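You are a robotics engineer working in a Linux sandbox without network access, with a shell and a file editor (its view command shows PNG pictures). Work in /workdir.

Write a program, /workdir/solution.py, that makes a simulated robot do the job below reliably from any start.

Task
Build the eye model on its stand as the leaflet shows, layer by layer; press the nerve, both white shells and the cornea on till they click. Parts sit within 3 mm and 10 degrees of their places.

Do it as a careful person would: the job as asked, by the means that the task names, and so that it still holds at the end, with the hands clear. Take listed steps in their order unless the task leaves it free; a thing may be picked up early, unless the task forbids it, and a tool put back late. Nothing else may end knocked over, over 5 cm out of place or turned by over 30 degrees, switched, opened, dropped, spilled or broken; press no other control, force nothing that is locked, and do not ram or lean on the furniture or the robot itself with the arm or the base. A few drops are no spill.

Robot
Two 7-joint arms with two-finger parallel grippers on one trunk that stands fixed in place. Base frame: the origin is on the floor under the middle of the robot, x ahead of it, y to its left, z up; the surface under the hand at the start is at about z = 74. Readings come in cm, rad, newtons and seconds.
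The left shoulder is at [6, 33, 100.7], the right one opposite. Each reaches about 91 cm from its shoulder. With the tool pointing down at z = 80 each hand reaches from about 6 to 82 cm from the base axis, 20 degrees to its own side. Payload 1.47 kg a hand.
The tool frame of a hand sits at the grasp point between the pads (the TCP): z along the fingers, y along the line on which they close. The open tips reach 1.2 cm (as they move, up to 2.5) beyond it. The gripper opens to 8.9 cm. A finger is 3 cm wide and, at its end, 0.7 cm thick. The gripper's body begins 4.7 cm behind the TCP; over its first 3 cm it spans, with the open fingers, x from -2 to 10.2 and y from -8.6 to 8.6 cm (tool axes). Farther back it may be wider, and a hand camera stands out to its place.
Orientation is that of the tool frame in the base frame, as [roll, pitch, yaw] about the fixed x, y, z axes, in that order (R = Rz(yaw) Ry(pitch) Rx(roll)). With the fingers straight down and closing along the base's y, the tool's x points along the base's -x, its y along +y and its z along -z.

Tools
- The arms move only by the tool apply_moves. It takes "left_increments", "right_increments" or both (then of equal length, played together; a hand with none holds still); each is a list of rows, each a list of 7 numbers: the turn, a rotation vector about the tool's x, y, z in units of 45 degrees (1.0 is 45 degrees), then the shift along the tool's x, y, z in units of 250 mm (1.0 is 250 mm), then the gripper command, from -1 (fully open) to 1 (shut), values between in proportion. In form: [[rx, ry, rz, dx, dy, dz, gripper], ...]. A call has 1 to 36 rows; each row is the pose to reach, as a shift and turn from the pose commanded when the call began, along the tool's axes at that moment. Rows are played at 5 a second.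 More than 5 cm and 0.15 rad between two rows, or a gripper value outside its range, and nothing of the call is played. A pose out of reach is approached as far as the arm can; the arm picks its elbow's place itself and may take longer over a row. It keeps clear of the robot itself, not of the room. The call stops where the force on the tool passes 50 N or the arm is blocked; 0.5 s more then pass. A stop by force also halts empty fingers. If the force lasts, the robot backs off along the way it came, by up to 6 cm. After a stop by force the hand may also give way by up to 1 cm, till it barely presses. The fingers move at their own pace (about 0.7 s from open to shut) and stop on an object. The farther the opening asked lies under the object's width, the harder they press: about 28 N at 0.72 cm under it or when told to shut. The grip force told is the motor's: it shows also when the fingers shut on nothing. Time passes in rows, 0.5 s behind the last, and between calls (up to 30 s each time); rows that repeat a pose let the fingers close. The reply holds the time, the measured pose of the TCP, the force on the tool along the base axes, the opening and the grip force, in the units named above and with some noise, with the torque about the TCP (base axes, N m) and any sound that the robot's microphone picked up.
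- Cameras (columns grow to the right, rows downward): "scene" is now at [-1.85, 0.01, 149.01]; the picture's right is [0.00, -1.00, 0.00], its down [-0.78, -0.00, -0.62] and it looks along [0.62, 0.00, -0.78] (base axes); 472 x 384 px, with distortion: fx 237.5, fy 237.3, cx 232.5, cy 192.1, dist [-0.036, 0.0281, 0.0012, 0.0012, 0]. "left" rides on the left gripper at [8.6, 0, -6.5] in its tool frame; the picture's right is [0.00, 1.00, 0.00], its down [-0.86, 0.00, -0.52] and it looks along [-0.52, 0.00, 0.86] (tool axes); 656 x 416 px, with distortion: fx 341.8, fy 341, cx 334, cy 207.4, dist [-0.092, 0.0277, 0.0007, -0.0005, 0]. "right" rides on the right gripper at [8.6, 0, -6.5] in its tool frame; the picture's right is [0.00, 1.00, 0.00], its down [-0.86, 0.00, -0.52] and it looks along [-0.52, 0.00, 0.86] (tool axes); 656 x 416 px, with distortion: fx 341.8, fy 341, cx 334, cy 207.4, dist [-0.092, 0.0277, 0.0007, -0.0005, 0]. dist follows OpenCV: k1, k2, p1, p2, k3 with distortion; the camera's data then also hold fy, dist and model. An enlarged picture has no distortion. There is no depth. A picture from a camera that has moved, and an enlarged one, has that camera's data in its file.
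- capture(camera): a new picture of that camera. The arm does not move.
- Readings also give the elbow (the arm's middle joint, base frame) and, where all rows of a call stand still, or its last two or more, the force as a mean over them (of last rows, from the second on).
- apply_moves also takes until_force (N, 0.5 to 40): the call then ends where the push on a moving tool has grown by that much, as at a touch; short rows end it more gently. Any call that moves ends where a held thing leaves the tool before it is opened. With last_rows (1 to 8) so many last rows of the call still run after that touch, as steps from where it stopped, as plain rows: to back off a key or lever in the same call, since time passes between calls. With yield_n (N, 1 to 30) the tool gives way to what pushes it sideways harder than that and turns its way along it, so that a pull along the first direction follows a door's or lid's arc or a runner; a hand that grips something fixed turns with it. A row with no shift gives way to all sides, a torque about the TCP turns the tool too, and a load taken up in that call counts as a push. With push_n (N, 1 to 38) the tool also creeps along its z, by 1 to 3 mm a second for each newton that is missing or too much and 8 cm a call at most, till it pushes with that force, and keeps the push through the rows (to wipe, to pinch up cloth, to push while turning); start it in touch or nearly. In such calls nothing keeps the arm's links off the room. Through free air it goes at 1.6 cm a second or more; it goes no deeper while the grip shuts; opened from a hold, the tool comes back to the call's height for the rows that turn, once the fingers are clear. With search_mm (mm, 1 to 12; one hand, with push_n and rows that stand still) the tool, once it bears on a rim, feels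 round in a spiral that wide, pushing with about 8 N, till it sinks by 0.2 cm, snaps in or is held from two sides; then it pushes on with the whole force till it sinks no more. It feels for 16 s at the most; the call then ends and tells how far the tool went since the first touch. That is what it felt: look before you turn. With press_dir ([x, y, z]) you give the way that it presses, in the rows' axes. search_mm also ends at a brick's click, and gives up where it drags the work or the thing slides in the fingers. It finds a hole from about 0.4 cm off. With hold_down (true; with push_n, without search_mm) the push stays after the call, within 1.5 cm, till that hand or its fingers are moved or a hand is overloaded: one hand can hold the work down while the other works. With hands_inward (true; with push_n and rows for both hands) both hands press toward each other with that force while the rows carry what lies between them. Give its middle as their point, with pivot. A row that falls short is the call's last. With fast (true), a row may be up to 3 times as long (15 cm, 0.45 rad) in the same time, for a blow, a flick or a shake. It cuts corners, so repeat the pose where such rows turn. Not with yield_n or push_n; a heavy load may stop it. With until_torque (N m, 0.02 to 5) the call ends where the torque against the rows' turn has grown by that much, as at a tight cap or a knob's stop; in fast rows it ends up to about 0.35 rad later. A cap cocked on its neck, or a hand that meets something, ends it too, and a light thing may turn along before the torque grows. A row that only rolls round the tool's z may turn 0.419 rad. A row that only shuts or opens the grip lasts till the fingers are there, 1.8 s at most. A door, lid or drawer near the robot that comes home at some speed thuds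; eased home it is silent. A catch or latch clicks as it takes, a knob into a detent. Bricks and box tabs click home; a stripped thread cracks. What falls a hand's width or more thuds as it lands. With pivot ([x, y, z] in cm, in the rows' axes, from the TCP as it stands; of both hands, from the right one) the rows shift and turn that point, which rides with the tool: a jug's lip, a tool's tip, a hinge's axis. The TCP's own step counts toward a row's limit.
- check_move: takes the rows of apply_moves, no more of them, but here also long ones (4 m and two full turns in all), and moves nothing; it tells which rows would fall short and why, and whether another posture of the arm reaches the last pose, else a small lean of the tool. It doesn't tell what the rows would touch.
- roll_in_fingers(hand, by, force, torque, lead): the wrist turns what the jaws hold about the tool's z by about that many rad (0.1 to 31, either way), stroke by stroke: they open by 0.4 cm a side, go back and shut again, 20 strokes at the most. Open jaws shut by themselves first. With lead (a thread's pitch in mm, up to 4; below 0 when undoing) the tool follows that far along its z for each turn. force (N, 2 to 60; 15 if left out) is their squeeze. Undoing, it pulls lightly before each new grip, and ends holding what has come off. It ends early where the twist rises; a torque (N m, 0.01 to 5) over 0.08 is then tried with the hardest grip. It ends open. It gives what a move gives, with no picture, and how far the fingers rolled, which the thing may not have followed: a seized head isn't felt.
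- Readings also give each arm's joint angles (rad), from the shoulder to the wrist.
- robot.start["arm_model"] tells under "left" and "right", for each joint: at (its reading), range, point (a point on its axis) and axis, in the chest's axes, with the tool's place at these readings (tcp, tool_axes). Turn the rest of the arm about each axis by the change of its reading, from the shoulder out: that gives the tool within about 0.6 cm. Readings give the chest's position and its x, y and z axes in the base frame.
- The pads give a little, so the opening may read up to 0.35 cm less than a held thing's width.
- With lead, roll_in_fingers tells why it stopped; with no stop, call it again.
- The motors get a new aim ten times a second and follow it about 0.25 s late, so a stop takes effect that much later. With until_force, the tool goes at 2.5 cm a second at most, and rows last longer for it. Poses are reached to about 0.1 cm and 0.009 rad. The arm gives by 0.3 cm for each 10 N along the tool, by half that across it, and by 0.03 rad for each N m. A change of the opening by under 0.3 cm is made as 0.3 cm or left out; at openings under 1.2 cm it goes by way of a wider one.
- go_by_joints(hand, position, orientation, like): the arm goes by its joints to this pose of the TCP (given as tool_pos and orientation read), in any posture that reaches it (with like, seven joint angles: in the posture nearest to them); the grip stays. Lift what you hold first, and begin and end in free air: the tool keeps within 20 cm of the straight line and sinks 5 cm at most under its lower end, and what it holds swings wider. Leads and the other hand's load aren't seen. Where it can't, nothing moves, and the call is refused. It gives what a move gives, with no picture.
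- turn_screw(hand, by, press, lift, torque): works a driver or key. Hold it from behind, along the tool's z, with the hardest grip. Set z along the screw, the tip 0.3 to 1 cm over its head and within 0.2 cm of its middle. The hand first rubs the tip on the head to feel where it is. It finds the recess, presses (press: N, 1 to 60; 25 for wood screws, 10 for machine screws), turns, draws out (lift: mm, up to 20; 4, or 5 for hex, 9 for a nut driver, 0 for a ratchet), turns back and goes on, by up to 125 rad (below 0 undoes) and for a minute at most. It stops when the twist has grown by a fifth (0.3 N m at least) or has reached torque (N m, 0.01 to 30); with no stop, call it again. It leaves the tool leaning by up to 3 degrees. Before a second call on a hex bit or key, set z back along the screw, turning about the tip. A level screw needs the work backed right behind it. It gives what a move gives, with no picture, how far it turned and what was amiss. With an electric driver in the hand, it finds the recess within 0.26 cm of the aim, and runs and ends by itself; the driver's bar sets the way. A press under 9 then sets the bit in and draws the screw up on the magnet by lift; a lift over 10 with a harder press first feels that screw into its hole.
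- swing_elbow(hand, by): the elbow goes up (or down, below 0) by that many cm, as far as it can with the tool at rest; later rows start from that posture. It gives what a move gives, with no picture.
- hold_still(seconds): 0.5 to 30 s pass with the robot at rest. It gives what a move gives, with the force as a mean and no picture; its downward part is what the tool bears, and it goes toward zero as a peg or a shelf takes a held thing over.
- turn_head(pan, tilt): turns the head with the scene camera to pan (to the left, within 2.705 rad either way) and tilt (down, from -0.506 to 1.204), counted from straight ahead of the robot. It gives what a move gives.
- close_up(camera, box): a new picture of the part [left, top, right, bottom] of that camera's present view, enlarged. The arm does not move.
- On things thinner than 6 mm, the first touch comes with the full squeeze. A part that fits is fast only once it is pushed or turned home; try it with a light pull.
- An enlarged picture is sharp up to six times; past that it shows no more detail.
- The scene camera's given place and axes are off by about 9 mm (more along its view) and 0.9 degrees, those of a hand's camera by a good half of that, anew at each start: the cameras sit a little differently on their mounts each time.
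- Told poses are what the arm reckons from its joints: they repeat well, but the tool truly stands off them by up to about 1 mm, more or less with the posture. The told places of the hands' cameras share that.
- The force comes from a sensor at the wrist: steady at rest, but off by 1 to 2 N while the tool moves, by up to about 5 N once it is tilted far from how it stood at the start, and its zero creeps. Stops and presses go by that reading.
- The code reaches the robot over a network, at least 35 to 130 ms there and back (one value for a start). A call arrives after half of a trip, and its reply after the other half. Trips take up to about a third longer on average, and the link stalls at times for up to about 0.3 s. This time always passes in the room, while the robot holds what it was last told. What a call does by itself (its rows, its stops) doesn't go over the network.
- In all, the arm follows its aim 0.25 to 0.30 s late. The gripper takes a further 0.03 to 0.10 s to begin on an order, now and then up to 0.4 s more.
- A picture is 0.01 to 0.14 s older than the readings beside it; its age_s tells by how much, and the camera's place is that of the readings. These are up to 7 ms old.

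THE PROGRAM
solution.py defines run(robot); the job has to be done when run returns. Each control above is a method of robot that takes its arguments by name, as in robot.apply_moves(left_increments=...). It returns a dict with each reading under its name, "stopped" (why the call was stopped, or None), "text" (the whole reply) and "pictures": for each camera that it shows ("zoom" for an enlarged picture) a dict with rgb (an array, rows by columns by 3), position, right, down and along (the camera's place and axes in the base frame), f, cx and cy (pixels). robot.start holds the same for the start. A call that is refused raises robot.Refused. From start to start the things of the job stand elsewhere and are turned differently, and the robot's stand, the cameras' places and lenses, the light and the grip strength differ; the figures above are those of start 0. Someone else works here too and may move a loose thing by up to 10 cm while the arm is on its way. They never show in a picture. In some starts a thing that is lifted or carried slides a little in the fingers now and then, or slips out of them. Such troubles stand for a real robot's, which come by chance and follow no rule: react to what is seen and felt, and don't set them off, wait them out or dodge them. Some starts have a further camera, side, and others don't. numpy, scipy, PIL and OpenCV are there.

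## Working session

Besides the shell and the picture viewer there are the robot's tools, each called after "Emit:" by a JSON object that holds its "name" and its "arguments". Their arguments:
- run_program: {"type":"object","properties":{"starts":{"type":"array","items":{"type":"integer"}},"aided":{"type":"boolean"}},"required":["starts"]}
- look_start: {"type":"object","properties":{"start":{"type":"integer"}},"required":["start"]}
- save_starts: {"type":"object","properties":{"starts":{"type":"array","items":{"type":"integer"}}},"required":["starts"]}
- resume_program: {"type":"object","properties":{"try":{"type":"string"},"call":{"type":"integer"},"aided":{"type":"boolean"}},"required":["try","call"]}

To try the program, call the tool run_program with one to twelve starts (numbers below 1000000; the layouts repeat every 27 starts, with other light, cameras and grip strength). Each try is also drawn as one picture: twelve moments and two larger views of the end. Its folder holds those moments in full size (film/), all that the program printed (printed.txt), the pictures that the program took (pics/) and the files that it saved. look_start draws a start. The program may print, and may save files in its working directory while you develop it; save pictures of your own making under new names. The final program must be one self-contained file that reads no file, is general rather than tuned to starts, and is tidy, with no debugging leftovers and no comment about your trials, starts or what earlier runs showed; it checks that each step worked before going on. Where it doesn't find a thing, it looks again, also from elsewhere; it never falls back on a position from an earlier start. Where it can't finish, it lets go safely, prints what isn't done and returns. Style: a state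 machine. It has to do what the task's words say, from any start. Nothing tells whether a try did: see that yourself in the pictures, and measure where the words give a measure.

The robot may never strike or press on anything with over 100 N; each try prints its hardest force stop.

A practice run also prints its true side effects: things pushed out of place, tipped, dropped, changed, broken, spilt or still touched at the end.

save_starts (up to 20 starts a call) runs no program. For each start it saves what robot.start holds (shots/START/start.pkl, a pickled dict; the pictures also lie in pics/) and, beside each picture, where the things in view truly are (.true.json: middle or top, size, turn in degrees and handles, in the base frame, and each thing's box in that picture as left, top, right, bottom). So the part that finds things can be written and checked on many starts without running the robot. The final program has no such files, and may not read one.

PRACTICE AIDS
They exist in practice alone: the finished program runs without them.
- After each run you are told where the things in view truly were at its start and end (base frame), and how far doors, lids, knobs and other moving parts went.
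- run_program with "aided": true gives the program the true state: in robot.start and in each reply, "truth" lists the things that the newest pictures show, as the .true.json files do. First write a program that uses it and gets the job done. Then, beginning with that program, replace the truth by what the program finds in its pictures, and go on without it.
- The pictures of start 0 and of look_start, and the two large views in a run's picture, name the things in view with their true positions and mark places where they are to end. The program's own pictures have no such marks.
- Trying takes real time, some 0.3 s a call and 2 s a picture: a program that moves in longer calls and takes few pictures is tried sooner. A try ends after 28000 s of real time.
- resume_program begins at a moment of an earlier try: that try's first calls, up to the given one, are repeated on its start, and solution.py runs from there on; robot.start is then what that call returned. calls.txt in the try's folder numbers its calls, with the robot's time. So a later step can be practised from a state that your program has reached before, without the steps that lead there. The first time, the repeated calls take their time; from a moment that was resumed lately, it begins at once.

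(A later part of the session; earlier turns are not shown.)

Emit:
{"name": "run_program", "arguments": {"starts": [27,28,29,31,33,34,36,38], "aided": true}}

```text
start 27: the program ran to its end; ended at 565 s after 570 calls; force stops 0; side effects: none; picture: runs/011_start27/film.png
truly, at the start (base frame, cm): model stand middle [50.6, -2.8, 75.2], turned -33.0 degrees; choroid cup middle [64.6, 14.9, 76.4], turned 61.0 degrees; retina cup middle [67.7, -14.4, 75.6], turned 78.0 degrees; vitreous body middle [50.7, -22.5, 76.2], turned -14.0 degrees; model lens middle [50.5, -17.2, 76.0], turned -90.0 degrees; ciliary ring middle [49.4, 21.5, 75.2], turned -62.0 degrees; iris disc middle [57.2, 13.9, 75.8], turned -98.0 degrees; optic nerve middle [59.1, 24.8, 75.6], turned -126.0 degrees; back sclera shell middle [66.4, 24.8, 76.5], turned -161.0 degrees; front sclera shell middle [66.0, -29.2, 75.8], turned 106.0 degrees; cornea middle [51.3, -29.7, 75.5], turned 165.0 degrees; left model board middle [58.8, 18.2, 74.9], turned -98.0 degrees; right model board middle [56.7, -21.7, 74.8], turned -90.0 degrees; orange t-shirt middle [55.2, 43.7, 76.8], its own corners (two of the hem, then the upper outer ends) [[48.9, 45.5, 74.2], [51.7, 36.8, 74.2], [54.8, 34.1, 74.1], [50.8, 51.9, 74.1]], the middle of its top edge [65.1, 41.6, 74.2], 20% lying open
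truly, at the end (base frame, cm): model stand middle [50.6, -2.8, 75.2], turned -32.0 degrees; choroid cup middle [50.6, -2.8, 81.8], turned 7.0 degrees; retina cup middle [50.6, -2.8, 82.1], turned 75.0 degrees; vitreous body middle [50.6, -2.8, 82.4], turned 5.0 degrees; model lens middle [50.6, -2.7, 84.0], turned -67.0 degrees; ciliary ring middle [50.6, -2.7, 84.2], turned 130.0 degrees; iris disc middle [50.6, -2.8, 84.7], turned -118.0 degrees; optic nerve middle [50.6, -2.8, 77.7], turned 102.0 degrees; back sclera shell middle [50.6, -2.8, 81.1], turned 179.0 degrees; front sclera shell middle [50.6, -2.8, 84.1], turned 114.0 degrees; cornea middle [50.6, -2.8, 85.8], turned -160.0 degrees; orange t-shirt middle [55.2, 43.7, 76.8], its own corners (two of the hem, then the upper outer ends) [[48.9, 45.5, 74.2], [51.7, 36.8, 74.2], [54.8, 34.1, 74.1], [50.8, 51.9, 74.1]], the middle of its top edge [65.1, 41.6, 74.2], 20% lying open; right model board middle [56.7, -21.7, 74.8], turned -90.0 degrees; left model board middle [58.8, 18.2, 74.9], turned -98.0 degrees
The eye model is built; all four clicks were heard.

start 28: the program ran to its end; ended at 263 s after 192 calls; force stops 0; side effects: none; picture: runs/011_start28/film.png
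truly, at the start (base frame, cm): model stand middle [64.7, -2.7, 75.2], turned -2.0 degrees; choroid cup middle [69.6, 8.6, 76.2], turned -36.0 degrees; retina cup middle [69.2, -17.7, 76.2], turned -95.0 degrees; vitreous body middle [63.2, -17.1, 76.2], turned -95.0 degrees; model lens middle [57.5, -16.6, 76.0], turned -95.0 degrees; ciliary ring middle [54.0, 10.2, 75.3], turned -163.0 degrees; iris disc middle [62.0, 11.5, 75.8], turned -85.0 degrees; optic nerve middle [44.5, 19.5, 74.8], turned 20.0 degrees; back sclera shell middle [64.9, 22.1, 76.5], turned -70.0 degrees; front sclera shell middle [63.6, -26.8, 76.1], turned -175.0 degrees; cornea middle [54.9, -29.3, 75.5], turned 145.0 degrees; right model board middle [63.3, -21.7, 74.8], turned -95.0 degrees; orange t-shirt middle [60.2, 43.7, 76.8], its own corners (two of the hem, then the upper outer ends) [[53.9, 45.5, 74.2], [56.7, 36.8, 74.2], [59.8, 34.1, 74.1], [55.8, 51.9, 74.1]], the middle of its top edge [70.1, 41.6, 74.2], 20% lying open
truly, at the end (base frame, cm): model stand middle [64.7, -2.7, 75.2], turned -2.0 degrees; choroid cup middle [69.6, 8.6, 76.2], turned -36.0 degrees; retina cup middle [69.2, -17.7, 76.2], turned -95.0 degrees; vitreous body middle [63.2, -17.1, 76.2], turned -95.0 degrees; model lens middle [57.5, -16.6, 76.0], turned -95.0 degrees; ciliary ring middle [54.0, 10.2, 75.3], turned -163.0 degrees; iris disc middle [62.0, 11.5, 75.8], turned -85.0 degrees; back sclera shell middle [64.9, 22.1, 76.5], turned -70.0 degrees; front sclera shell middle [63.6, -26.8, 76.1], turned -175.0 degrees; cornea middle [54.9, -29.3, 75.5], turned 145.0 degrees; orange t-shirt middle [60.2, 43.7, 76.8], its own corners (two of the hem, then the upper outer ends) [[53.9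, 45.5, 74.2], [56.7, 36.8, 74.2], [59.8, 34.1, 74.1], [55.8, 51.9, 74.1]], the middle of its top edge [70.1, 41.6, 74.2], 20% lying open; right model board middle [63.3, -21.7, 74.8], turned -95.0 degrees; left model board middle [62.6, 16.1, 74.9], turned -85.0 degrees
Not done: the nerve isn't in place; the back shell isn't in place; the choroid isn't in place; the retina isn't in place; the vitreous isn't in place; the lens isn't in place; the ring isn't in place; the iris isn't in place; the front shell isn't in place; the cornea isn't in place.

start 29: the program ran to its end; ended at 617 s after 627 calls; force stops 0; side effects: none; picture: runs/011_start29/film.png
truly, at the start (base frame, cm): model stand middle [48.7, 11.5, 75.2], turned 87.0 degrees; choroid cup middle [65.8, 23.6, 76.2], turned 81.0 degrees; retina cup middle [67.2, -1.2, 75.7], turned -164.0 degrees; vitreous body middle [56.2, -2.2, 76.2], turned -90.0 degrees; model lens middle [50.5, -2.2, 76.0], turned -90.0 degrees; ciliary ring middle [49.5, 33.4, 75.3], turned 125.0 degrees; iris disc middle [57.6, 25.8, 75.8], turned -81.0 degrees; optic nerve middle [55.6, 29.5, 75.6], turned 169.0 degrees; back sclera shell middle [59.8, 37.5, 76.5], turned 171.0 degrees; front sclera shell middle [60.2, -15.5, 76.1], turned 92.0 degrees; cornea middle [53.5, -8.4, 75.5], turned 40.0 degrees; right model board middle [56.7, -6.7, 74.8], turned -90.0 degrees; left model board middle [57.9, 30.4, 74.9], turned -81.0 degrees
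truly, at the end (base frame, cm): model stand middle [48.7, 11.5, 75.2], turned 87.0 degrees; model lens middle [48.6, 11.4, 84.0], turned -76.0 degrees; ciliary ring middle [48.7, 11.5, 84.2], turned 115.0 degrees; iris disc middle [48.7, 11.5, 84.7], turned 150.0 degrees; back sclera shell middle [48.7, 11.5, 81.1], turned 146.0 degrees; front sclera shell middle [48.7, 11.5, 84.1], turned -177.0 degrees; cornea middle [48.7, 11.5, 85.8], turned 55.0 degrees; left model board middle [57.9, 30.4, 74.9], turned -81.0 degrees; orange t-shirt middle [55.2, 58.7, 76.8], its own corners (two of the hem, then the upper outer ends) [[48.9, 60.5, 74.2], [51.7, 51.8, 74.2], [54.8, 49.1, 74.1], [50.8, 66.9, 74.1]], the middle of its top edge [65.1, 56.6, 74.2], 20% lying open; right model board middle [56.7, -6.7, 74.8], turned -90.0 degrees
The eye model is built; all four clicks were heard.

start 31: the program ran to its end; ended at 667 s after 657 calls; force stops 0; side effects: none; picture: runs/011_start31/film.png
truly, at the start (base frame, cm): model stand middle [55.1, -8.5, 75.2], turned -91.0 degrees; choroid cup middle [55.8, 4.4, 76.2], turned 19.0 degrees; retina cup middle [67.2, -21.8, 76.2], turned -90.0 degrees; vitreous body middle [60.5, -19.3, 76.3], turned 62.0 degrees; model lens middle [55.5, -21.9, 76.0], turned -90.0 degrees; ciliary ring middle [63.7, 17.9, 75.3], turned 66.0 degrees; iris disc middle [62.9, 6.3, 75.8], turned -97.0 degrees; optic nerve middle [58.6, 11.2, 75.6], turned 47.0 degrees; back sclera shell middle [69.7, 2.8, 76.5], turned -51.0 degrees; front sclera shell middle [69.1, -35.1, 75.9], turned -148.0 degrees; cornea middle [54.7, -32.2, 75.7], turned -166.0 degrees; left model board middle [64.4, 10.6, 74.9], turned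 -97.0 degrees; right model board middle [61.7, -26.4, 74.8], turned -90.0 degrees; orange t-shirt middle [60.2, 38.7, 76.8], its own corners (two of the hem, then the upper outer ends) [[53.9, 40.5, 74.2], [56.8, 31.8, 74.2], [59.8, 29.1, 74.1], [55.8, 46.9, 74.1]], the middle of its top edge [70.2, 36.6, 74.2], 20% lying open
truly, at the end (base frame, cm): model stand middle [55.1, -8.5, 75.2], turned -91.0 degrees; choroid cup middle [55.1, -8.4, 81.8], turned 3.0 degrees; retina cup middle [55.1, -8.5, 82.1], turned -45.0 degrees; vitreous body middle [55.1, -8.5, 82.4], turned 54.0 degrees; model lens middle [55.1, -8.5, 84.0], turned -78.0 degrees; ciliary ring middle [55.2, -8.5, 84.2], turned 36.0 degrees; iris disc middle [55.3, -8.5, 84.7], turned -108.0 degrees; optic nerve middle [55.1, -8.5, 77.7], turned 77.0 degrees; back sclera shell middle [55.1, -8.5, 81.1], turned -66.0 degrees; front sclera shell middle [55.1, -8.5, 84.1], turned -65.0 degrees; cornea middle [55.1, -8.5, 85.8], turned 12.0 degrees; orange t-shirt middle [60.2, 38.7, 76.8], its own corners (two of the hem, then the upper outer ends) [[53.9, 40.5, 74.2], [56.8, 31.8, 74.2], [59.8, 29.1, 74.1], [55.8, 46.9, 74.1]], the middle of its top edge [70.2, 36.6, 74.2], 20% lying open; right model board middle [61.7, -26.4, 74.8], turned -90.0 degrees; left model board middle [64.4, 10.6, 74.9], turned -97.0 degrees
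The eye model is built; all four clicks were heard.

start 33: the program ran to its end; ended at 663 s after 618 calls; force stops 0; side effects: none; picture: runs/011_start33/film.png
truly, at the start (base frame, cm): model stand middle [61.1, -9.2, 75.2], turned -17.0 degrees; choroid cup middle [71.0, 6.9, 76.2], turned -98.0 degrees; retina cup middle [68.1, -24.7, 76.2], turned -102.0 degrees; vitreous body middle [62.2, -23.5, 76.2], turned -102.0 degrees; model lens middle [56.6, -22.3, 76.0], turned -102.0 degrees; ciliary ring middle [54.0, 16.9, 75.1], turned 153.0 degrees; iris disc middle [61.9, 8.6, 75.8], turned -98.0 degrees; optic nerve middle [65.5, 0.5, 74.8], turned 89.0 degrees; back sclera shell middle [51.5, 9.3, 75.8], turned 67.0 degrees; front sclera shell middle [64.2, -33.2, 76.1], turned -147.0 degrees; cornea middle [53.8, -27.8, 75.5], turned -96.0 degrees; right model board middle [61.8, -28.0, 74.8], turned -102.0 degrees; left model board middle [63.5, 12.9, 74.9], turned -98.0 degrees
truly, at the end (base frame, cm): model stand middle [61.1, -9.2, 75.2], turned -17.0 degrees; choroid cup middle [61.1, -9.2, 81.8], turned -98.0 degrees; retina cup middle [61.0, -9.2, 82.1], turned -93.0 degrees; vitreous body middle [61.0, -9.2, 82.4], turned -95.0 degrees; model lens middle [61.1, -9.2, 84.0], turned -92.0 degrees; ciliary ring middle [61.1, -9.2, 84.2], turned -19.0 degrees; iris disc middle [61.0, -9.2, 84.7], turned 173.0 degrees; optic nerve middle [61.1, -9.2, 77.7], turned 56.0 degrees; back sclera shell middle [61.1, -9.2, 81.1], turned 131.0 degrees; front sclera shell middle [61.1, -9.2, 84.1], turned -121.0 degrees; cornea middle [61.1, -9.2, 85.8], turned -71.0 degrees; orange t-shirt middle [60.2, 38.7, 76.8],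 its own corners (two of the hem, then the upper outer ends) [[53.9, 40.5, 74.2], [56.8, 31.8, 74.2], [59.8, 29.1, 74.1], [55.8, 46.9, 74.1]], the middle of its top edge [70.2, 36.6, 74.2], 20% lying open; right model board middle [61.8, -28.0, 74.8], turned -102.0 degrees; left model board middle [63.5, 12.9, 74.9], turned -98.0 degrees
The eye model is built; all four clicks were heard.

start 34: the program ran to its end; ended at 746 s after 664 calls; force stops 0; side effects: none; picture: runs/011_start34/film.png
truly, at the start (base frame, cm): model stand middle [66.7, -6.9, 75.2], turned -108.0 degrees; choroid cup middle [71.7, 6.8, 76.2], turned -90.0 degrees; retina cup middle [75.2, -21.8, 76.2], turned 134.0 degrees; vitreous body middle [67.0, -26.2, 76.2], turned 11.0 degrees; model lens middle [60.5, -22.2, 76.0], turned -90.0 degrees; ciliary ring middle [56.7, 16.0, 75.1], turned -114.0 degrees; iris disc middle [65.7, 6.8, 75.8], turned -90.0 degrees; optic nerve middle [64.5, 18.5, 75.6], turned -59.0 degrees; back sclera shell middle [77.6, 18.9, 75.8], turned -98.0 degrees; front sclera shell middle [76.4, -33.4, 75.9], turned 84.0 degrees; cornea middle [57.3, -33.9, 75.5], turned -64.0 degrees; left model board middle [66.7, 11.3, 74.9], turned -90.0 degrees; orange t-shirt middle [65.2, 38.7, 76.8], its own corners (two of the hem, then the upper outer ends) [[58.9, 40.5, 74.2], [61.8, 31.8, 74.2], [64.8, 29.1, 74.1], [60.8, 47.0, 74.1]], the middle of its top edge [75.2, 36.6, 74.2], 20% lying open; right model board middle [66.7, -26.7, 74.8], turned -90.0 degrees
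truly, at the end (base frame, cm): model stand middle [66.7, -6.9, 75.2], turned -108.0 degrees; model lens middle [66.6, -6.8, 84.0], turned -79.0 degrees; ciliary ring middle [66.7, -6.8, 84.2], turned 74.0 degrees; iris disc middle [66.7, -6.9, 84.7], turned -119.0 degrees; optic nerve middle [66.7, -6.9, 77.7], turned 82.0 degrees; back sclera shell middle [66.7, -6.9, 81.1], turned 144.0 degrees; front sclera shell middle [66.7, -6.9, 84.1], turned -133.0 degrees; cornea middle [66.7, -6.9, 85.8], turned -39.0 degrees; orange t-shirt middle [65.2, 38.7, 76.8], its own corners (two of the hem, then the upper outer ends) [[58.9, 40.5, 74.2], [61.8, 31.8, 74.2], [64.8, 29.1, 74.1], [60.8, 47.0, 74.1]], the middle of its top edge [75.2, 36.6, 74.2], 20% lying open; right model board middle [66.7, -26.7, 74.8], turned -90.0 degrees; left model board middle [66.7, 11.3, 74.9], turned -90.0 degrees
The eye model is built; all four clicks were heard.

start 36: the program ran to its end; ended at 682 s after 661 calls; force stops 0; side effects: none; picture: runs/011_start36/film.png
truly, at the start (base frame, cm): model stand middle [63.0, 6.8, 75.2], turned -110.0 degrees; choroid cup middle [70.5, 19.4, 76.2], turned -30.0 degrees; retina cup middle [72.2, -9.4, 75.7], turned -64.0 degrees; vitreous body middle [60.9, -9.4, 76.3], turned -116.0 degrees; model lens middle [55.5, -6.8, 76.0], turned -94.0 degrees; ciliary ring middle [55.8, 31.1, 75.3], turned -180.0 degrees; iris disc middle [62.0, 21.9, 75.8], turned -90.0 degrees; optic nerve middle [61.4, 27.2, 75.6], turned -86.0 degrees; back sclera shell middle [70.2, 34.8, 76.5], turned 37.0 degrees; front sclera shell middle [65.6, -16.3, 76.1], turned -94.0 degrees; cornea middle [53.1, -18.6, 75.5],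 turned 146.0 degrees; right model board middle [61.4, -11.8, 74.8], turned -94.0 degrees; left model board middle [63.0, 26.4, 74.9], turned -90.0 degrees
truly, at the end (base frame, cm): model stand middle [50.0, -31.6, 75.2], turned -82.0 degrees; choroid cup middle [50.0, -31.6, 81.8], turned -5.0 degrees; retina cup middle [50.0, -31.5, 82.1], turned 40.0 degrees; vitreous body middle [50.0, -31.5, 82.4], turned 3.0 degrees; model lens middle [50.0, -31.6, 84.0], turned -37.0 degrees; ciliary ring middle [50.0, -31.5, 84.2], turned 64.0 degrees; iris disc middle [50.0, -31.5, 84.7], turned -60.0 degrees; optic nerve middle [50.0, -31.6, 77.7], turned -7.0 degrees; back sclera shell middle [50.0, -31.6, 81.1], turned 40.0 degrees; front sclera shell middle [50.0, -31.6, 84.1], turned -46.0 degrees; cornea middle [50.0, -31.6, 85.8], turned 178.0 degrees; left model board middle [63.0, 26.4, 74.9], turned -90.0 degrees; orange t-shirt middle [60.2, 53.7, 76.8], its own corners (two of the hem, then the upper outer ends) [[53.9, 55.5, 74.2], [56.7, 46.8, 74.2], [59.8, 44.1, 74.1], [55.8, 61.9, 74.1]], the middle of its top edge [70.1, 51.6, 74.2], 20% lying open; right model board middle [61.4, -11.8, 74.8], turned -94.0 degrees
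The eye model is built; all four clicks were heard.

start 38: the program ran to its end; ended at 563 s after 573 calls; force stops 0; side effects: none; picture: runs/011_start38/film.png
truly, at the start (base frame, cm): model stand middle [56.2, 2.2, 75.2], turned -89.0 degrees; choroid cup middle [62.8, 13.0, 76.2], turned 26.0 degrees; retina cup middle [56.7, -18.9, 76.2], turned -87.0 degrees; vitreous body middle [55.3, -11.7, 76.2], turned -87.0 degrees; model lens middle [49.6, -12.0, 76.0], turned -87.0 degrees; ciliary ring middle [49.2, 27.0, 75.3], turned -176.0 degrees; iris disc middle [55.7, 17.2, 75.8], turned -95.0 degrees; optic nerve middle [63.4, 26.4, 75.6], turned 140.0 degrees; back sclera shell middle [56.6, 25.2, 76.5], turned 44.0 degrees; front sclera shell middle [65.3, -23.1, 75.9], turned -19.0 degrees; cornea middle [46.3, -22.8, 75.2], turned -126.0 degrees; right model board middle [56.1, -16.1, 74.8], turned -87.0 degrees; left model board middle [57.1, 21.6, 74.9], turned -95.0 degrees; orange t-shirt middle [55.2, 48.7, 76.8], its own corners (two of the hem, then the upper outer ends) [[48.9, 50.5, 74.2], [51.7, 41.8, 74.2], [54.8, 39.1, 74.1], [50.8, 56.9, 74.1]], the middle of its top edge [65.1, 46.6, 74.2], 20% lying open
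truly, at the end (base frame, cm): model stand middle [56.2, 2.2, 75.2], turned -89.0 degrees; choroid cup middle [56.2, 2.2, 81.8], turned 22.0 degrees; retina cup middle [56.2, 2.2, 82.1], turned -68.0 degrees; vitreous body middle [56.2, 2.2, 82.4], turned -84.0 degrees; model lens middle [56.1, 2.2, 84.0], turned -82.0 degrees; ciliary ring middle [56.2, 2.2, 84.2], turned 179.0 degrees; iris disc middle [56.2, 2.2, 84.7], turned -116.0 degrees; optic nerve middle [56.2, 2.2, 77.7], turned 78.0 degrees; back sclera shell middle [56.2, 2.2, 81.1], turned 24.0 degrees; front sclera shell middle [56.2, 2.2, 84.1], turned 7.0 degrees; cornea middle [44.8, -1.1, 74.7], turned -7.0 degrees; left model board middle [57.1, 21.6, 74.9], turned -95.0 degrees; orange t-shirt middle [55.2, 48.7, 76.8], its own corners (two of the hem, then the upper outer ends) [[48.9, 50.5, 74.2], [51.7, 41.8, 74.2], [54.8, 39.1, 74.1], [50.8, 56.9, 74.1]], the middle of its top edge [65.1, 46.6, 74.2], 20% lying open; right model board middle [56.1, -16.1, 74.8], turned -87.0 degrees
Not done: the cornea isn't in place.
```

```bash
cd /workdir && cat runs/011_start28/dev.txt | grep -v ' bear\|found' | cut -c1-200 | sed -n 5,200p
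```

```text
40 #34 calibrated [8.00 0.18 -5.73] 4 at [64.7 -2.6 75.1] t0 err [0.04 0.15 -0.06] tilt 0
40 #34 boards [63.25 -21.54 74.80 -5.19] [62.35 16.15 74.80 4.71]
40 #34 > choose right
54 #36 > inspect left
58 #42 inspect nerve [0.33 -0.94 -0.00] 0.86 0.73 at [44.4 19.6 74.8] t90 err [-0.12 0.07 0.01] tilt 90
58 #42 > pick left
58 #42 option 1.66
61 #45 grasp [1.41 0.00 1.95] [1.00 0.00 -0.00] [-0.00 0.00 -1.00] 127.11 3.00 [0.54 0.05 -0.24 2.50 0.03 0.58 -0.95]
61 #46 still [0.01 0.01 -0.10] 0.87
67 #49 shut [0.03 -0.00 -0.01] 1.56 28.00 [0.00 0.10 0.00]
68 #50 > carry left
68 #51 held [1.39 0.00 2.03] [1.00 -0.01 0.01] along 0.09 0.81 1.56
68 #51 > hand_over left
72 #54 held [1.38 0.00 2.03] [1.00 -0.01 0.01] along 0.05 0.83 1.56
72 #54 offer [1.00 0.00 0.02] [0.18 0.60 -0.09 2.20 1.70 1.59 -2.80]
72 #54 > inspect right
80 #60 inspect nerve [0.01 0.02 1.00] 0.71 0.71 at [48.2 2.3 87.0] t1 err [0.10 0.14 -0.06] tilt 1
80 #60 > pick right
80 #60 option 5.25
88 #64 grasp [-0.00 0.00 2.94] [-0.00 0.00 -1.00] [-0.01 -0.02 -1.00] 295.29 3.00 [1.12 0.35 -0.48 1.71 0.15 1.15 1.90]
88 #65 still [-0.05 0.06 -0.07] 0.82
94 #68 shut [-0.01 0.06 -0.04] 1.56 27.30 [-0.20 -0.40 0.10]
103 #72 > carry right
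103 #73 held [0.05 -0.01 2.93] [-0.03 0.00 -1.00] along 0.19 0.83 1.56
111 #76 place 0.24 0.00 [0.03 -0.01 -1.00] 47.85 [0.36 0.73 0.18 1.24 -0.15 1.16 -2.24]
111 #76 > align right
111 #77 held [0.03 -0.01 3.04] [-0.03 0.00 -1.00] along 0.26 0.86 1.56
111 #78 track [-0.03 0.04 -0.02] 0.82
112 #79 > recover right
112 #79 SLIPPED [64.71 -2.52 84.88] 0.60
113 #80 > verify right
117 #88 track [0.01 -0.00 0.00] 0.88
117 #88 verify nerve [0.59 -0.42 -4.28] 163.06 0.56 at [65.3 -2.9 73.3] t163 err [43.00 -7.83 67.91] tilt 90
117 #88 > pick right
117 #88 STUCK Stuck() None
117 #88 > regroup right
133 #92 > survey right
147 #108 model [64.67 -2.62 75.09] 0.84
147 #108 boards [63.36 -21.53 74.74 -5.22] [62.57 16.16 74.74 4.99]
147 #108 > choose right
147 #108 > survey right
187 #136 model [64.69 -2.62 75.13] 0.85
187 #136 boards [62.59 16.15 74.74 4.96] [63.37 -21.58 74.74 -5.34]
187 #136 > choose right
187 #136 > survey right
224 #164 model [64.66 -2.62 75.08] 0.83
224 #164 boards [62.57 16.17 74.74 5.07] [63.36 -21.56 74.74 -5.32]
224 #164 > choose right
224 #164 > survey right
263 #192 model [64.67 -2.61 75.08] 0.85
263 #192 boards [62.56 16.16 74.74 4.82] [63.36 -21.57 74.74 -5.28]
263 #192 > choose right
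```

```bash
cd /workdir && cat runs/011_start36/dev.txt | grep -v 'found' | cut -c1-200 | sed -n 5,100p
```

```text
35 #34 calibrated [8.90 -0.14 -6.40] 3 at [62.9 6.7 75.2] t0 err [-0.05 -0.09 0.03] tilt 0
35 #34 boards [61.24 -11.90 74.80 -4.08] [62.88 26.57 74.80 0.37]
35 #34 > choose right
58 #36 > inspect left
62 #42 inspect nerve [-0.05 -1.00 -0.01] 0.86 0.73 at [61.5 27.2 75.6] t90 err [0.06 0.04 0.05] tilt 90
62 #42 > pick left
62 #42 option 4.91
65 #45 grasp [1.41 0.00 1.95] [1.00 -0.00 -0.00] [0.00 0.01 -1.00] 91.78 2.30 [0.50 0.52 -0.47 1.85 0.31 0.84 -1.75]
65 #46 still [-0.03 0.07 -0.12] 0.87
69 #49 shut [-0.04 0.01 -0.08] 1.52 17.50 [-0.30 0.10 -0.20]
70 #50 > carry left
70 #51 held [1.31 0.01 1.92] [1.00 -0.00 0.02] along 0.13 0.81 1.52
70 #51 > hand_over left
74 #54 held [1.30 0.01 1.93] [1.00 -0.00 0.00] along 0.07 0.78 1.52
74 #54 offer [1.00 -0.00 0.01] [0.09 0.59 0.03 2.20 1.68 1.53 -2.80]
74 #54 > inspect right
81 #60 inspect nerve [0.00 0.01 1.00] 0.70 0.70 at [48.1 1.8 87.1] t1 err [0.03 -0.09 -0.02] tilt 1
81 #60 > pick right
81 #60 option 6.85
91 #64 grasp [0.00 0.00 2.94] [0.00 -0.00 -1.00] [-0.00 -0.01 -1.00] 279.77 3.00 [0.75 0.29 -0.07 1.75 0.02 1.11 1.72]
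91 #65 still [-0.07 0.06 -0.08] 0.73
96 #68 shut [0.01 -0.03 -0.04] 1.56 17.10 [-0.60 -0.90 -0.10]
104 #72 > carry right
104 #73 held [-0.13 0.01 3.03] [-0.04 -0.00 -1.00] along 0.34 0.77 1.56
112 #76 place 0.22 0.00 [0.03 -0.01 -1.00] 45.56 [0.37 0.95 0.52 0.93 -0.46 1.33 -2.17]
112 #76 > align right
112 #77 held [-0.17 0.01 3.07] [-0.04 -0.00 -1.00] along 0.26 0.82 1.56
112 #78 track [0.01 0.00 0.00] 0.88
114 #80 held [-0.17 0.01 3.08] [-0.03 -0.00 -1.00] along 0.10 0.83 1.56
114 #81 track [-0.02 -0.02 -0.03] 0.84
114 #82 guide stand [0.01 -0.00 0.00] [0.01 -0.00 0.00] 0.84
116 #84 held [-0.18 0.01 3.08] [-0.04 -0.00 -1.00] along 0.12 0.82 1.56
116 #85 > lower right
119 #87 lowered [0.04 -0.06 0.06] [2.30 -0.70 0.30] False
121 #88  bear [1.90 -1.20 3.90] [62.70 6.68 80.78] 5.10 False None
122 #89  bear [0.40 -1.00 8.50] [62.70 6.67 80.77] 8.50 False None
123 #90  bear [0.50 -0.90 11.80] [62.71 6.66 80.76] 8.50 False None
124 #91  bear [1.20 -0.80 2.00] [62.74 6.68 80.78] 8.50 False None
124 #91 seated [0.08 -0.06 0.04] False
127 #93 > verify right
131 #101 track [0.05 -0.00 0.01] 0.85
131 #101 verify nerve [0.08 -0.04 0.04] 0.20 0.83 at [63.1 6.7 77.7] t0 err [0.16 -0.15 -0.08] tilt 0
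131 #101 > press right
133 #104 track [-0.03 0.01 -0.02] 0.90
137 #106 touch [0.04 0.06 0.11] [0.00 0.00 -1.00]
138 #107  bear [0.10 0.30 3.80] [62.96 6.71 82.49] 5.10 False None
139 #108  bear [-0.50 -0.10 8.80] [63.03 6.70 82.49] 8.50 False None
141 #109  bear [-0.40 -0.40 17.00] [63.01 6.71 82.47] 8.50 False None
142 #110  bear [-0.60 -1.30 23.60] [63.01 6.72 82.46] 8.50 False None
143 #111  bear [-0.70 -1.50 27.10] [62.97 6.68 82.34] 8.50 True None
144 #112  bear [1.00 0.90 3.50] [63.00 6.70 82.36] 8.50 True None
146 #113  bear [0.00 0.30 2.40] [62.99 6.69 82.36] 8.50 True None
146 #113 pressed [0.04 -0.01 -0.03] True
147 #114 > verify right
151 #122 track [0.01 -0.02 0.02] 0.87
151 #122 verify nerve [0.08 -0.03 -0.04] 0.38 0.85 at [63.0 6.6 77.6] t0 err [0.03 -0.15 -0.06] tilt 0
151 #122 > accept right
151 #122 > choose right
155 #124 > inspect left
161 #130 inspect back shell [-0.00 -0.00 1.00] 0.87 0.87 at [70.3 34.8 76.6] t0 err [0.10 0.01 0.09] tilt 0
161 #130 > pick left
161 #130 option 0.08
165 #133 grasp [0.00 0.00 2.75] [0.00 0.00 -1.00] [0.00 0.00 -1.00] 43.49 7.30 [-0.03 0.73 0.00 1.39 -0.01 1.02 -2.38]
165 #134 still [-0.03 0.00 -0.02] 0.88
171 #137 shut [0.04 -0.04 0.07] 5.80 27.60 [-0.40 0.50 2.70]
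173 #138 > carry left
173 #139 held [0.05 0.00 2.81] [-0.00 0.00 -1.00] along -0.04 0.83 5.80
175 #141 place 0.04 0.00 [0.00 0.00 -1.00] 44.91 [0.31 0.58 0.17 1.38 -0.11 1.18 -2.29]
175 #141 > align left
175 #142 held [0.05 0.00 2.81] [-0.00 0.00 -1.00] along 0.01 0.76 5.80
175 #143 track [0.09 0.12 0.01] 0.80
177 #145 held [0.04 0.00 2.82] [-0.00 0.00 -1.00] along 0.01 0.82 5.80
177 #146 track [-0.02 -0.02 -0.02] 0.78
177 #147 guide nerve [0.05 0.02 0.00] [0.08 0.03 -0.05] 0.79
178 #149 held [0.04 0.00 2.81] [-0.00 0.00 -1.00] along -0.00 0.83 5.80
180 #150 > lower left
183 #152 lowered [0.01 0.02 0.29] [-0.30 -0.60 0.60] True
184 #153  bear [-1.10 0.20 4.30] [63.14 6.80 84.16] 5.10 False None
185 #154  bear [-1.50 0.70 9.00] [63.10 6.78 84.10] 7.08 False None
186 #155  bear [-2.70 1.00 11.70] [63.10 6.78 84.10] 7.87 False None
188 #156  bear [0.60 -0.80 0.50] [63.05 6.84 84.14] 7.16 False None
188 #156 seated [-0.07 0.04 0.24] False
191 #158 > verify left
194 #166 track [-0.00 -0.00 -0.01] 0.74
194 #166 verify back shell [-0.00 0.02 0.25] 0.30 0.84 at [63.0 6.8 81.3] t0 err [0.03 -0.00 0.13] tilt 0
194 #166 > press left
198 #169 track [-0.00 0.01 0.03] 0.83
201 #171 touch [0.09 -0.02 0.15] [0.00 0.00 -1.00]
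202 #172  bear [0.30 -0.60 2.90] [63.03 6.75 83.24] 5.10 False None
204 #173  bear [-0.20 0.00 9.20] [63.05 6.74 83.21] 7.47 False None
205 #174  bear [-2.80 1.50 17.10] [63.08 6.72 83.17] 7.59 False None
206 #175  bear [-2.30 1.40 23.00] [63.06 6.72 83.15] 8.50 False None
208 #176  bear [-2.00 1.30 27.70] [62.99 6.75 83.04] 8.15 True None
209 #177  bear [1.30 -1.10 2.10] [62.98 6.80 83.13] 8.15 True None
209 #177 pressed [-0.06 0.02 -0.03] True
210 #178 > verify left
```

```bash
cd /workdir && cat runs/011_start38/dev.txt | grep -v ' bear' | cut -c1-200 | tail -62
```

```text
413 #447 held [-0.01 0.01 0.91] [-0.01 0.01 -1.00] along -0.01 0.85 5.80
414 #448 > lower right
417 #450 lowered [0.08 0.06 0.15] [-1.10 -0.70 3.70] False
422 #454 seated [0.06 0.03 0.15] False
424 #456 > verify right
428 #464 track [0.04 -0.02 -0.03] 0.63
428 #464 verify front shell [0.09 0.05 0.20] 0.32 0.92 at [56.1 2.1 84.1] t0 err [-0.09 -0.15 -0.19] tilt 0
428 #464 > press right
433 #467 track [0.01 0.00 -0.01] 0.62
437 #469 touch [0.07 0.06 0.25] [0.00 0.00 -1.00]
447 #477 pressed [-0.14 -0.24 0.10] True
448 #478 > verify right
451 #486 track [0.04 -0.00 0.03] 0.64
451 #486 verify front shell [0.05 0.04 0.08] 0.32 0.85 at [56.1 2.0 84.0] t0 err [-0.12 -0.16 -0.08] tilt 0
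451 #486 > accept right
451 #486 > choose right
451 #486 > inspect right
458 #492 inspect cornea [-0.57 -0.04 0.82] 0.76 0.72 at [46.2 -23.0 75.2] t35 err [-0.15 -0.18 -0.01] tilt 35
458 #492 > pick right
458 #492 option 33.84
462 #495 grasp [-0.27 0.00 2.16] [-0.50 0.00 -0.87] [0.09 0.01 -1.00] 191.05 4.30 [0.46 0.05 -0.21 2.51 -0.01 0.50 0.20]
462 #496 still [-0.07 0.00 -0.07] 0.75
466 #499 shut [-0.05 0.10 -0.01] 2.84 26.50 [0.10 0.30 0.40]
468 #500 > carry right
468 #501 held [-0.39 0.02 2.45] [-0.91 0.01 -0.41] along 0.52 0.88 2.84
468 #501 > hand_over right
474 #505 held [-0.42 0.01 2.48] [-0.91 0.01 -0.41] along 0.24 0.83 2.84
474 #505 offer [-1.00 0.00 0.00] [0.29 0.37 -0.21 2.28 1.70 1.59 0.51]
474 #505 > inspect left
480 #511 inspect cornea [0.01 -0.87 0.50] 0.60 0.54 at [48.1 -2.3 93.6] t60 err [0.10 -0.15 0.05] tilt 62
480 #511 > pick left
480 #511 STUCK Stuck() None
480 #511 > regroup left
486 #515 > take_back left
486 #515 > relay right
496 #519 put down [44.48 2.07 75.31] [-0.03 0.06 0.00] [-0.14 0.38 -0.91]
499 #521 > choose right
502 #523 > inspect left
507 #529 inspect cornea [-0.02 -0.05 -1.00] 0.77 0.54 at [43.5 3.8 74.4] t177 err [0.08 -0.01 -0.32] tilt 0
507 #529 > pick left
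507 #529 option 32.41
510 #532 grasp [0.00 -0.00 2.25] [0.00 -0.00 1.00] [-0.02 -0.05 -1.00] 44.71 4.30 [0.34 0.26 0.30 2.24 -0.03 0.64 -2.34]
510 #533 still [-0.03 -0.01 -0.02] 0.76
514 #536 shut [-0.06 0.04 0.04] 2.88 27.50 [-0.20 -0.50 0.30]
516 #537 > carry left
516 #538 held [-0.13 0.03 2.40] [0.01 0.06 1.00] along 0.16 0.77 2.88
516 #538 > hand_over left
524 #542 held [-0.15 0.03 2.41] [-0.01 0.04 1.00] along 0.14 0.82 2.88
524 #542 offer [-0.00 1.00 -0.00] [-0.23 0.58 0.35 2.21 1.56 1.37 -1.20]
524 #542 > inspect right
531 #549 inspect cornea [0.19 -0.98 -0.02] 0.36 0.01 at [48.1 2.2 86.7] t91 err [-0.01 -0.23 -0.14] tilt 92
531 #549 > pick right
531 #549 option 114.02
535 #552 grasp [-0.09 0.00 2.18] [-0.71 -0.00 -0.71] [-0.13 0.71 -0.69] 98.46 4.30 [0.61 0.22 -0.21 2.06 1.08 1.00 -2.05]
535 #553 still [0.03 0.08 -0.01] 0.13
535 #553 > inspect right
541 #559 inspect cornea [0.25 -0.93 0.27] 0.38 0.01 at [48.0 2.3 86.8] t74 err [-0.06 -0.12 -0.03] tilt 92
541 #559 > pick right
541 #559 option 111.83
544 #562 grasp [-0.05 0.00 2.15] [-0.38 0.00 -0.92] [-0.20 0.76 -0.62] 92.16 4.30 [0.55 0.28 -0.20 2.02 1.13 1.12 -2.15]
544 #563 still [-0.07 0.03 -0.03] 0.22
558 #569 put down [45.01 -1.25 74.52] [0.02 0.01 -0.00] [-0.01 -0.04 -1.00]
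```

```bash
cd /workdir && cat runs/011_start36/dev.txt | grep -v 'found\| bear' | cut -c1-200 | awk '$1>=210' | grep -v ' held \| option\| still\| grasp\| place' | head -130
```

```text
210 #178 > verify left
214 #186 track [-0.02 0.01 -0.04] 0.73
214 #186 verify back shell [-0.01 -0.04 0.14] 0.30 0.83 at [63.0 6.8 81.2] t0 err [0.00 -0.04 0.11] tilt 0
214 #186 > accept left
214 #186 > choose left
214 #186 > inspect left
219 #192 inspect choroid [0.00 0.01 1.00] 0.86 0.86 at [70.6 19.4 76.3] t0 err [0.08 -0.04 0.09] tilt 0
219 #192 > pick left
228 #199 shut [0.01 -0.01 0.00] 5.20 26.90 [-0.50 0.20 0.30]
229 #200 > carry left
231 #203 > align left
231 #205 track [0.02 -0.03 0.09] 0.71
233 #208 track [0.00 0.02 -0.04] 0.73
233 #209 guide back shell [0.02 0.01 0.00] [-0.03 -0.00 0.08] 0.82
236 #212 > lower left
239 #214 lowered [0.06 -0.01 -0.00] [-0.40 0.20 -0.30] False
239 #214 seated [0.06 -0.01 -0.00] False
242 #216 > verify left
247 #224 track [-0.01 -0.02 -0.02] 0.68
247 #224 verify choroid [0.02 -0.02 0.11] 0.09 0.87 at [63.1 6.7 81.9] t0 err [0.06 -0.06 0.12] tilt 0
247 #224 > accept left
247 #224 > choose left
251 #226 > inspect right
257 #232 inspect retina [0.52 -0.04 0.85] 0.86 0.82 at [72.2 -9.5 75.7] t31 err [0.04 -0.07 0.05] tilt 32
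257 #232 > pick right
269 #239 shut [0.06 0.01 0.01] 4.48 27.00 [0.00 -0.10 -0.40]
271 #240 > carry right
274 #243 > align right
274 #245 track [0.00 -0.16 -0.01] 0.99
276 #248 track [-0.02 -0.00 0.02] 0.98
276 #249 guide choroid [0.00 0.00 0.00] [0.00 0.00 0.00] 0.00
279 #252 > lower right
282 #254 lowered [0.01 0.00 -0.04] [-0.10 -0.30 0.90] False
282 #254 seated [0.01 0.00 -0.04] False
284 #256 > verify right
291 #264 track [-0.07 0.08 0.03] 0.78
291 #264 verify retina [0.14 -0.02 -0.01] 0.17 0.81 at [63.1 6.7 82.1] t0 err [-0.02 -0.13 0.04] tilt 0
291 #264 > accept right
291 #264 > choose right
291 #264 > inspect right
297 #270 inspect vitreous [-0.05 -0.21 0.98] 0.65 0.64 at [61.0 -9.5 76.3] t13 err [0.10 -0.12 0.02] tilt 13
297 #270 > pick right
309 #277 shut [0.03 -0.03 -0.01] 3.72 21.70 [0.40 -0.30 -0.80]
310 #278 > carry right
314 #281 > align right
314 #283 track [0.03 0.01 0.04] 0.71
316 #286 track [0.02 -0.02 -0.04] 0.75
316 #287 guide retina [0.14 -0.01 0.00] [0.15 -0.02 -0.02] 0.93
319 #290 > lower right
322 #292 lowered [-0.04 0.02 -0.00] [0.20 0.20 -0.10] False
322 #292 seated [-0.04 0.02 -0.00] False
325 #294 > verify right
329 #302 track [0.03 -0.01 0.00] 0.74
329 #302 verify vitreous [0.19 0.01 -0.05] 0.44 0.89 at [63.1 6.7 82.4] t0 err [0.03 -0.10 -0.01] tilt 0
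329 #302 > accept right
329 #302 > choose right
329 #302 > inspect right
335 #308 inspect lens [0.00 -0.01 1.00] 0.98 0.98 at [55.6 -6.9 76.0] t0 err [0.06 -0.15 0.02] tilt 0
335 #308 > pick right
342 #315 shut [-0.05 -0.06 -0.05] 2.04 27.30 [0.40 -0.20 -0.50]
344 #316 > carry right
346 #319 > align right
346 #321 track [0.11 -0.01 0.02] 0.65
347 #324 track [-0.08 0.01 -0.03] 0.71
347 #325 guide vitreous [0.15 0.01 0.00] [0.19 0.00 -0.06] 0.83
350 #328 > lower right
354 #330 lowered [-0.03 0.05 -0.07] [-0.10 0.20 -0.20] False
354 #330 seated [-0.03 0.05 -0.07] False
356 #332 > verify right
360 #340 track [0.03 -0.00 -0.01] 0.71
360 #340 verify lens [0.20 -0.03 -0.03] 0.70 0.86 at [63.1 6.7 84.0] t1 err [0.04 -0.03 -0.01] tilt 0
360 #340 > accept right
360 #340 > choose right
365 #342 > inspect left
369 #348 inspect ring [-0.00 -0.01 1.00] 0.81 0.81 at [55.8 31.1 75.3] t1 err [0.02 -0.01 0.04] tilt 0
369 #348 > pick left
377 #355 shut [-0.05 0.03 0.03] 3.36 27.50 [-0.40 0.40 0.30]
378 #356 > carry left
383 #359 > align left
383 #361 track [0.16 0.11 0.06] 0.64
385 #364 track [-0.03 -0.01 -0.03] 0.62
385 #365 guide lens [0.09 -0.01 0.00] [0.15 0.00 -0.09] 0.93
389 #368 > lower left
392 #370 lowered [0.02 0.00 -0.00] [0.00 0.40 0.10] False
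392 #370 seated [0.02 0.00 -0.00] False
394 #372 > verify left
397 #380 track [0.04 -0.00 -0.01] 0.58
397 #380 verify ring [0.13 0.01 0.12] 0.48 0.78 at [63.2 6.8 84.4] t0 err [0.09 0.01 0.20] tilt 0
397 #380 > accept left
397 #380 > choose left
397 #380 > inspect left
403 #386 inspect iris [-0.00 -0.04 1.00] 0.84 0.84 at [62.1 21.9 75.9] t2 err [0.06 0.02 0.12] tilt 0
403 #386 > pick left
411 #393 shut [0.01 0.01 -0.01] 2.80 26.90 [-0.60 0.50 0.30]
413 #394 > carry left
414 #397 > align left
414 #399 track [0.00 0.01 0.05] 0.52
416 #402 track [0.01 -0.03 0.00] 0.53
416 #403 guide ring [0.14 0.06 0.00] [0.11 0.05 0.03] 0.79
420 #406 > lower left
422 #408 lowered [0.02 0.01 0.03] [-0.10 0.20 0.00] False
422 #408 seated [0.02 0.01 0.03] False
425 #410 > verify left
429 #418 track [0.03 0.03 -0.07] 0.52
429 #418 verify iris [0.12 -0.00 0.22] 0.51 0.78 at [63.1 6.8 84.9] t1 err [0.04 -0.01 0.20] tilt 0
429 #418 > press left
433 #421 track [0.02 -0.02 0.04] 0.59
437 #423 touch [0.05 0.06 -0.11] [0.00 0.00 -1.00]
445 #429 pressed [0.07 0.04 -0.10] False
446 #430 > verify left
450 #438 track [0.03 0.02 -0.03] 0.52
450 #438 verify iris [0.04 -0.05 0.25] 0.59 0.80 at [63.1 6.7 84.9] t1 err [-0.02 -0.06 0.24] tilt 0
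450 #438 > accept left
450 #438 > choose left
455 #440 > inspect right
461 #446 inspect front shell [-0.00 0.00 1.00] 0.97 0.97 at [65.7 -16.4 76.1] t0 err [0.07 -0.09 -0.01] tilt 0
461 #446 > pick right
470 #453 shut [-0.00 -0.06 0.09] 5.80 27.20 [0.20 -0.40 -0.40]
471 #454 > carry right
474 #457 > align right
474 #459 track [-0.04 -0.12 0.04] 0.68
476 #462 track [0.02 -0.02 -0.04] 0.73
476 #463 guide back shell [0.03 -0.01 0.00] [0.02 -0.01 0.00] 0.88
480 #466 > lower right
483 #468 lowered [0.04 -0.01 0.13] [-0.20 -0.10 2.60] False
488 #472 seated [0.03 -0.01 0.13] False
490 #474 > verify right
494 #482 track [0.04 0.00 0.00] 0.74
494 #482 verify front shell [0.11 -0.00 0.10] 0.06 0.90 at [63.1 6.7 84.2] t0 err [0.05 -0.12 -0.05] tilt 0
494 #482 > press right
```

```bash
cd /workdir && grep -H 'SLIPPED\|STUCK\|no reach\|replan\|felt\|> relay\|> survey' runs/011_*/dev.txt | grep -v '#2 > survey' | cut -c6-200; for f in runs/006_*/dev.txt runs/007_*/dev.txt runs/008_*/dev.txt runs/009_*/dev.txt; do grep -H -i 'slip\|left the' $f | cut -c1-200; done 2>/dev/null
```

```text
011_start27/dev.txt:456 #456 felt [0.22 -0.24 0.53] [-4.40 6.80 6.70] n about the tool's z of: [6.109, -1.222]|the right tool went since the first touch: [0.15, -0.21, -0.01]|chest position: [-0.
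011_start28/dev.txt:112 #79 SLIPPED [64.71 -2.52 84.88] 0.60
011_start28/dev.txt:117 #88 STUCK Stuck() None
011_start28/dev.txt:133 #92 > survey right
011_start28/dev.txt:147 #108 > survey right
011_start28/dev.txt:187 #136 > survey right
011_start28/dev.txt:224 #164 > survey right
011_start29/dev.txt:261 #245 > relay right
011_start29/dev.txt:543 #547 > survey right
011_start31/dev.txt:69 #51 > relay left
011_start31/dev.txt:292 #275 replan 0.92
011_start31/dev.txt:293 #277 > relay right
011_start31/dev.txt:504 #498 SLIPPED [61.32 -20.16 86.64] 5.00
011_start31/dev.txt:506 #499 > survey right
011_start31/dev.txt:603 #596 SLIPPED [54.84 -19.83 87.19] 1.80
011_start31/dev.txt:604 #597 > survey right
011_start33/dev.txt:314 #279 > survey left
011_start34/dev.txt:68 #52 > relay left
011_start34/dev.txt:197 #165 > survey left
011_start34/dev.txt:223 #186 > survey left
011_start34/dev.txt:248 #207 > survey left
011_start36/dev.txt:598 #582 > survey right
011_start36/dev.txt:612 #598 > survey right
011_start36/dev.txt:629 #614 > survey right
011_start36/dev.txt:636 #616 SLIPPED [49.43 -30.12 97.34] 1.80
011_start36/dev.txt:638 #617 > survey right
011_start38/dev.txt:480 #511 STUCK Stuck() None
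011_start38/dev.txt:486 #515 > relay right
runs/009_start28/dev.txt:168 #142 SLIPPED
runs/009_start28/dev.txt:257 #231 SLIPPED
```

```bash
cd /workdir && cat runs/011_start36/dev.txt | grep -v 'found' | cut -c1-200 | awk '$1>=494' | grep -v ' option' | head -90
```

```text
494 #482 track [0.04 0.00 0.00] 0.74
494 #482 verify front shell [0.11 -0.00 0.10] 0.06 0.90 at [63.1 6.7 84.2] t0 err [0.05 -0.12 -0.05] tilt 0
494 #482 > press right
498 #485 track [0.05 -0.02 0.01] 0.72
503 #487 touch [0.04 -0.01 0.08] [0.00 0.00 -1.00]
504 #488  bear [0.40 0.30 3.50] [62.97 6.62 88.03] 5.10 False None
505 #489  bear [0.30 0.00 8.30] [62.95 6.60 88.00] 8.50 False None
506 #490  bear [0.10 -0.20 15.90] [62.94 6.60 87.98] 8.50 False None
508 #491  bear [0.20 -0.90 22.00] [62.90 6.60 87.96] 8.50 False None
510 #492  bear [-1.50 -3.00 26.20] [62.88 6.46 87.81] 8.50 True None
511 #493  bear [-0.30 -1.30 4.80] [62.94 6.49 87.89] 8.50 True None
512 #494  bear [0.00 -0.60 2.20] [62.95 6.48 87.90] 8.50 True None
512 #494 pressed [-0.03 -0.19 -0.06] True
514 #496 > verify right
518 #504 track [0.01 0.00 0.02] 0.73
518 #504 verify front shell [0.06 -0.00 -0.01] 0.08 0.80 at [63.0 6.7 84.2] t0 err [0.01 -0.13 0.06] tilt 0
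518 #504 > accept right
518 #504 > choose right
518 #504 > inspect right
524 #510 inspect cornea [-0.00 -0.01 1.00] 0.91 0.90 at [53.2 -18.7 75.5] t0 err [0.06 -0.14 0.00] tilt 0
524 #510 > pick right
528 #513 grasp [-0.02 0.00 2.14] [-0.13 0.00 -0.99] [0.13 -0.03 -0.99] 33.95 4.30 [0.30 0.23 0.01 2.26 -0.14 0.53 -2.46]
528 #514 still [0.03 0.02 -0.01] 0.89
533 #517 shut [0.10 -0.06 0.02] 2.88 27.10 [0.20 -0.20 -0.50]
535 #518 > carry right
535 #519 held [0.01 0.01 2.17] [-0.09 0.01 -1.00] along 0.15 0.84 2.88
537 #521 place 0.80 0.03 [0.09 -0.00 -1.00] 46.13 [0.58 0.80 0.10 0.91 -0.14 1.36 -2.30]
537 #521 > align right
537 #522 held [-0.00 0.01 2.17] [-0.06 0.00 -1.00] along 0.19 0.84 2.88
537 #523 track [0.05 -0.01 -0.01] 0.76
539 #525 held [-0.01 0.01 2.18] [-0.09 0.00 -1.00] along 0.01 0.84 2.88
539 #526 track [-0.01 -0.03 -0.01] 0.78
539 #527 guide front shell [0.04 -0.00 0.00] [0.05 -0.00 -0.01] 0.88
540 #529 held [-0.07 0.00 2.30] [0.02 -0.01 -1.00] along 0.33 0.74 2.88
541 #530 > lower right
544 #532 lowered [0.07 -0.07 0.08] [2.20 1.00 0.90] False
545 #533  bear [2.10 0.60 4.90] [63.05 6.59 88.18] 5.10 False None
547 #534  bear [2.50 0.20 7.90] [63.03 6.61 88.13] 8.50 False None
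548 #535  bear [1.70 0.30 10.70] [63.05 6.60 88.11] 8.50 False None
549 #536  bear [0.80 0.00 12.40] [63.12 6.64 88.08] 4.73 False None
550 #537  bear [0.90 0.10 7.10] [63.11 6.61 88.11] 8.04 False None
552 #538  bear [0.70 0.00 2.90] [63.11 6.62 88.19] 8.50 False None
553 #539  bear [-0.10 -0.40 1.30] [63.14 6.65 88.20] 8.50 False None
553 #539 seated [0.17 -0.02 0.07] False
556 #541 > verify right
560 #549 track [0.03 0.01 -0.02] 0.74
560 #549 verify cornea [0.10 -0.02 0.19] 1.79 0.63 at [63.1 6.7 86.0] t2 err [0.06 -0.14 0.10] tilt 0
560 #549 > press right
564 #552 track [0.01 -0.01 -0.01] 0.81
568 #554 touch [0.04 0.06 0.07] [0.00 0.00 -1.00]
569 #555  bear [0.00 0.30 3.80] [62.95 6.68 88.96] 5.10 False None
570 #556  bear [-0.20 0.10 8.70] [62.93 6.64 88.93] 8.50 False None
572 #557  bear [0.20 0.20 16.20] [62.88 6.62 88.91] 8.50 False None
573 #558  bear [0.50 -0.30 20.90] [62.89 6.63 88.81] 8.50 True None
574 #559  bear [0.20 -0.30 3.80] [62.94 6.67 88.84] 8.50 True None
575 #560  bear [0.00 0.10 2.30] [62.96 6.66 88.83] 8.50 True None
575 #560 pressed [-0.00 -0.01 -0.08] True
578 #561 > verify right
581 #569 track [0.02 -0.00 0.00] 0.74
581 #569 verify cornea [0.17 -0.03 -0.15] 21.29 0.55 at [63.1 6.7 85.7] t21 err [0.13 -0.15 -0.14] tilt 0
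581 #569 > pick right
588 #572 grasp [-0.03 0.00 2.15] [-0.26 0.00 -0.97] [-0.07 0.09 -0.99] 85.65 4.30 [0.53 0.98 0.10 0.72 0.03 1.46 -1.63]
588 #573 still [0.02 -0.07 -0.11] 0.51
593 #576 shut [0.00 -0.04 -0.00] 2.88 27.50 [-2.30 -2.30 0.80]
595 #577 > carry right
595 #578 held [-0.05 0.00 2.32] [-0.19 0.03 -0.98] along 0.28 0.72 2.88
598 #580 place 1.19 0.00 [0.19 -0.01 -0.98] 47.69 [0.59 0.68 0.10 1.15 -0.20 1.18 -2.23]
598 #580 > align right
598 #581 held [-0.27 0.01 2.20] [-0.13 0.01 -0.99] along 0.07 0.76 2.88
598 #582 track [-0.92 0.36 -0.44] 0.12
598 #582 > survey right
612 #598 model [69.44 29.75 79.76] 0.07
612 #598 model [85.00 -3.00 79.74] 0.00
612 #598 model [82.17 15.48 81.05] 0.17
612 #598 model [58.53 31.47 79.73] 0.11
612 #598 model [46.16 -26.75 84.06] 0.08
612 #598 model [51.58 -19.87 80.62] 0.11
612 #598 model [58.47 22.56 79.83] 0.10
612 #598 > survey right
629 #614 model [67.09 29.44 81.05] 0.09
629 #614 model [87.52 -3.86 78.72] 0.36
629 #614 model [58.52 31.28 79.72] 0.11
629 #614 model [82.92 15.51 80.48] 0.19
629 #614 model [56.22 -15.21 80.87] 0.13
629 #614 model [47.34 -28.51 85.79] 0.06
629 #614 model [67.26 21.22 82.39] 0.07
629 #614 > survey right
636 #616 > recover right
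636 #616 SLIPPED [49.43 -30.12 97.34] 1.80
638 #617 > survey right
```

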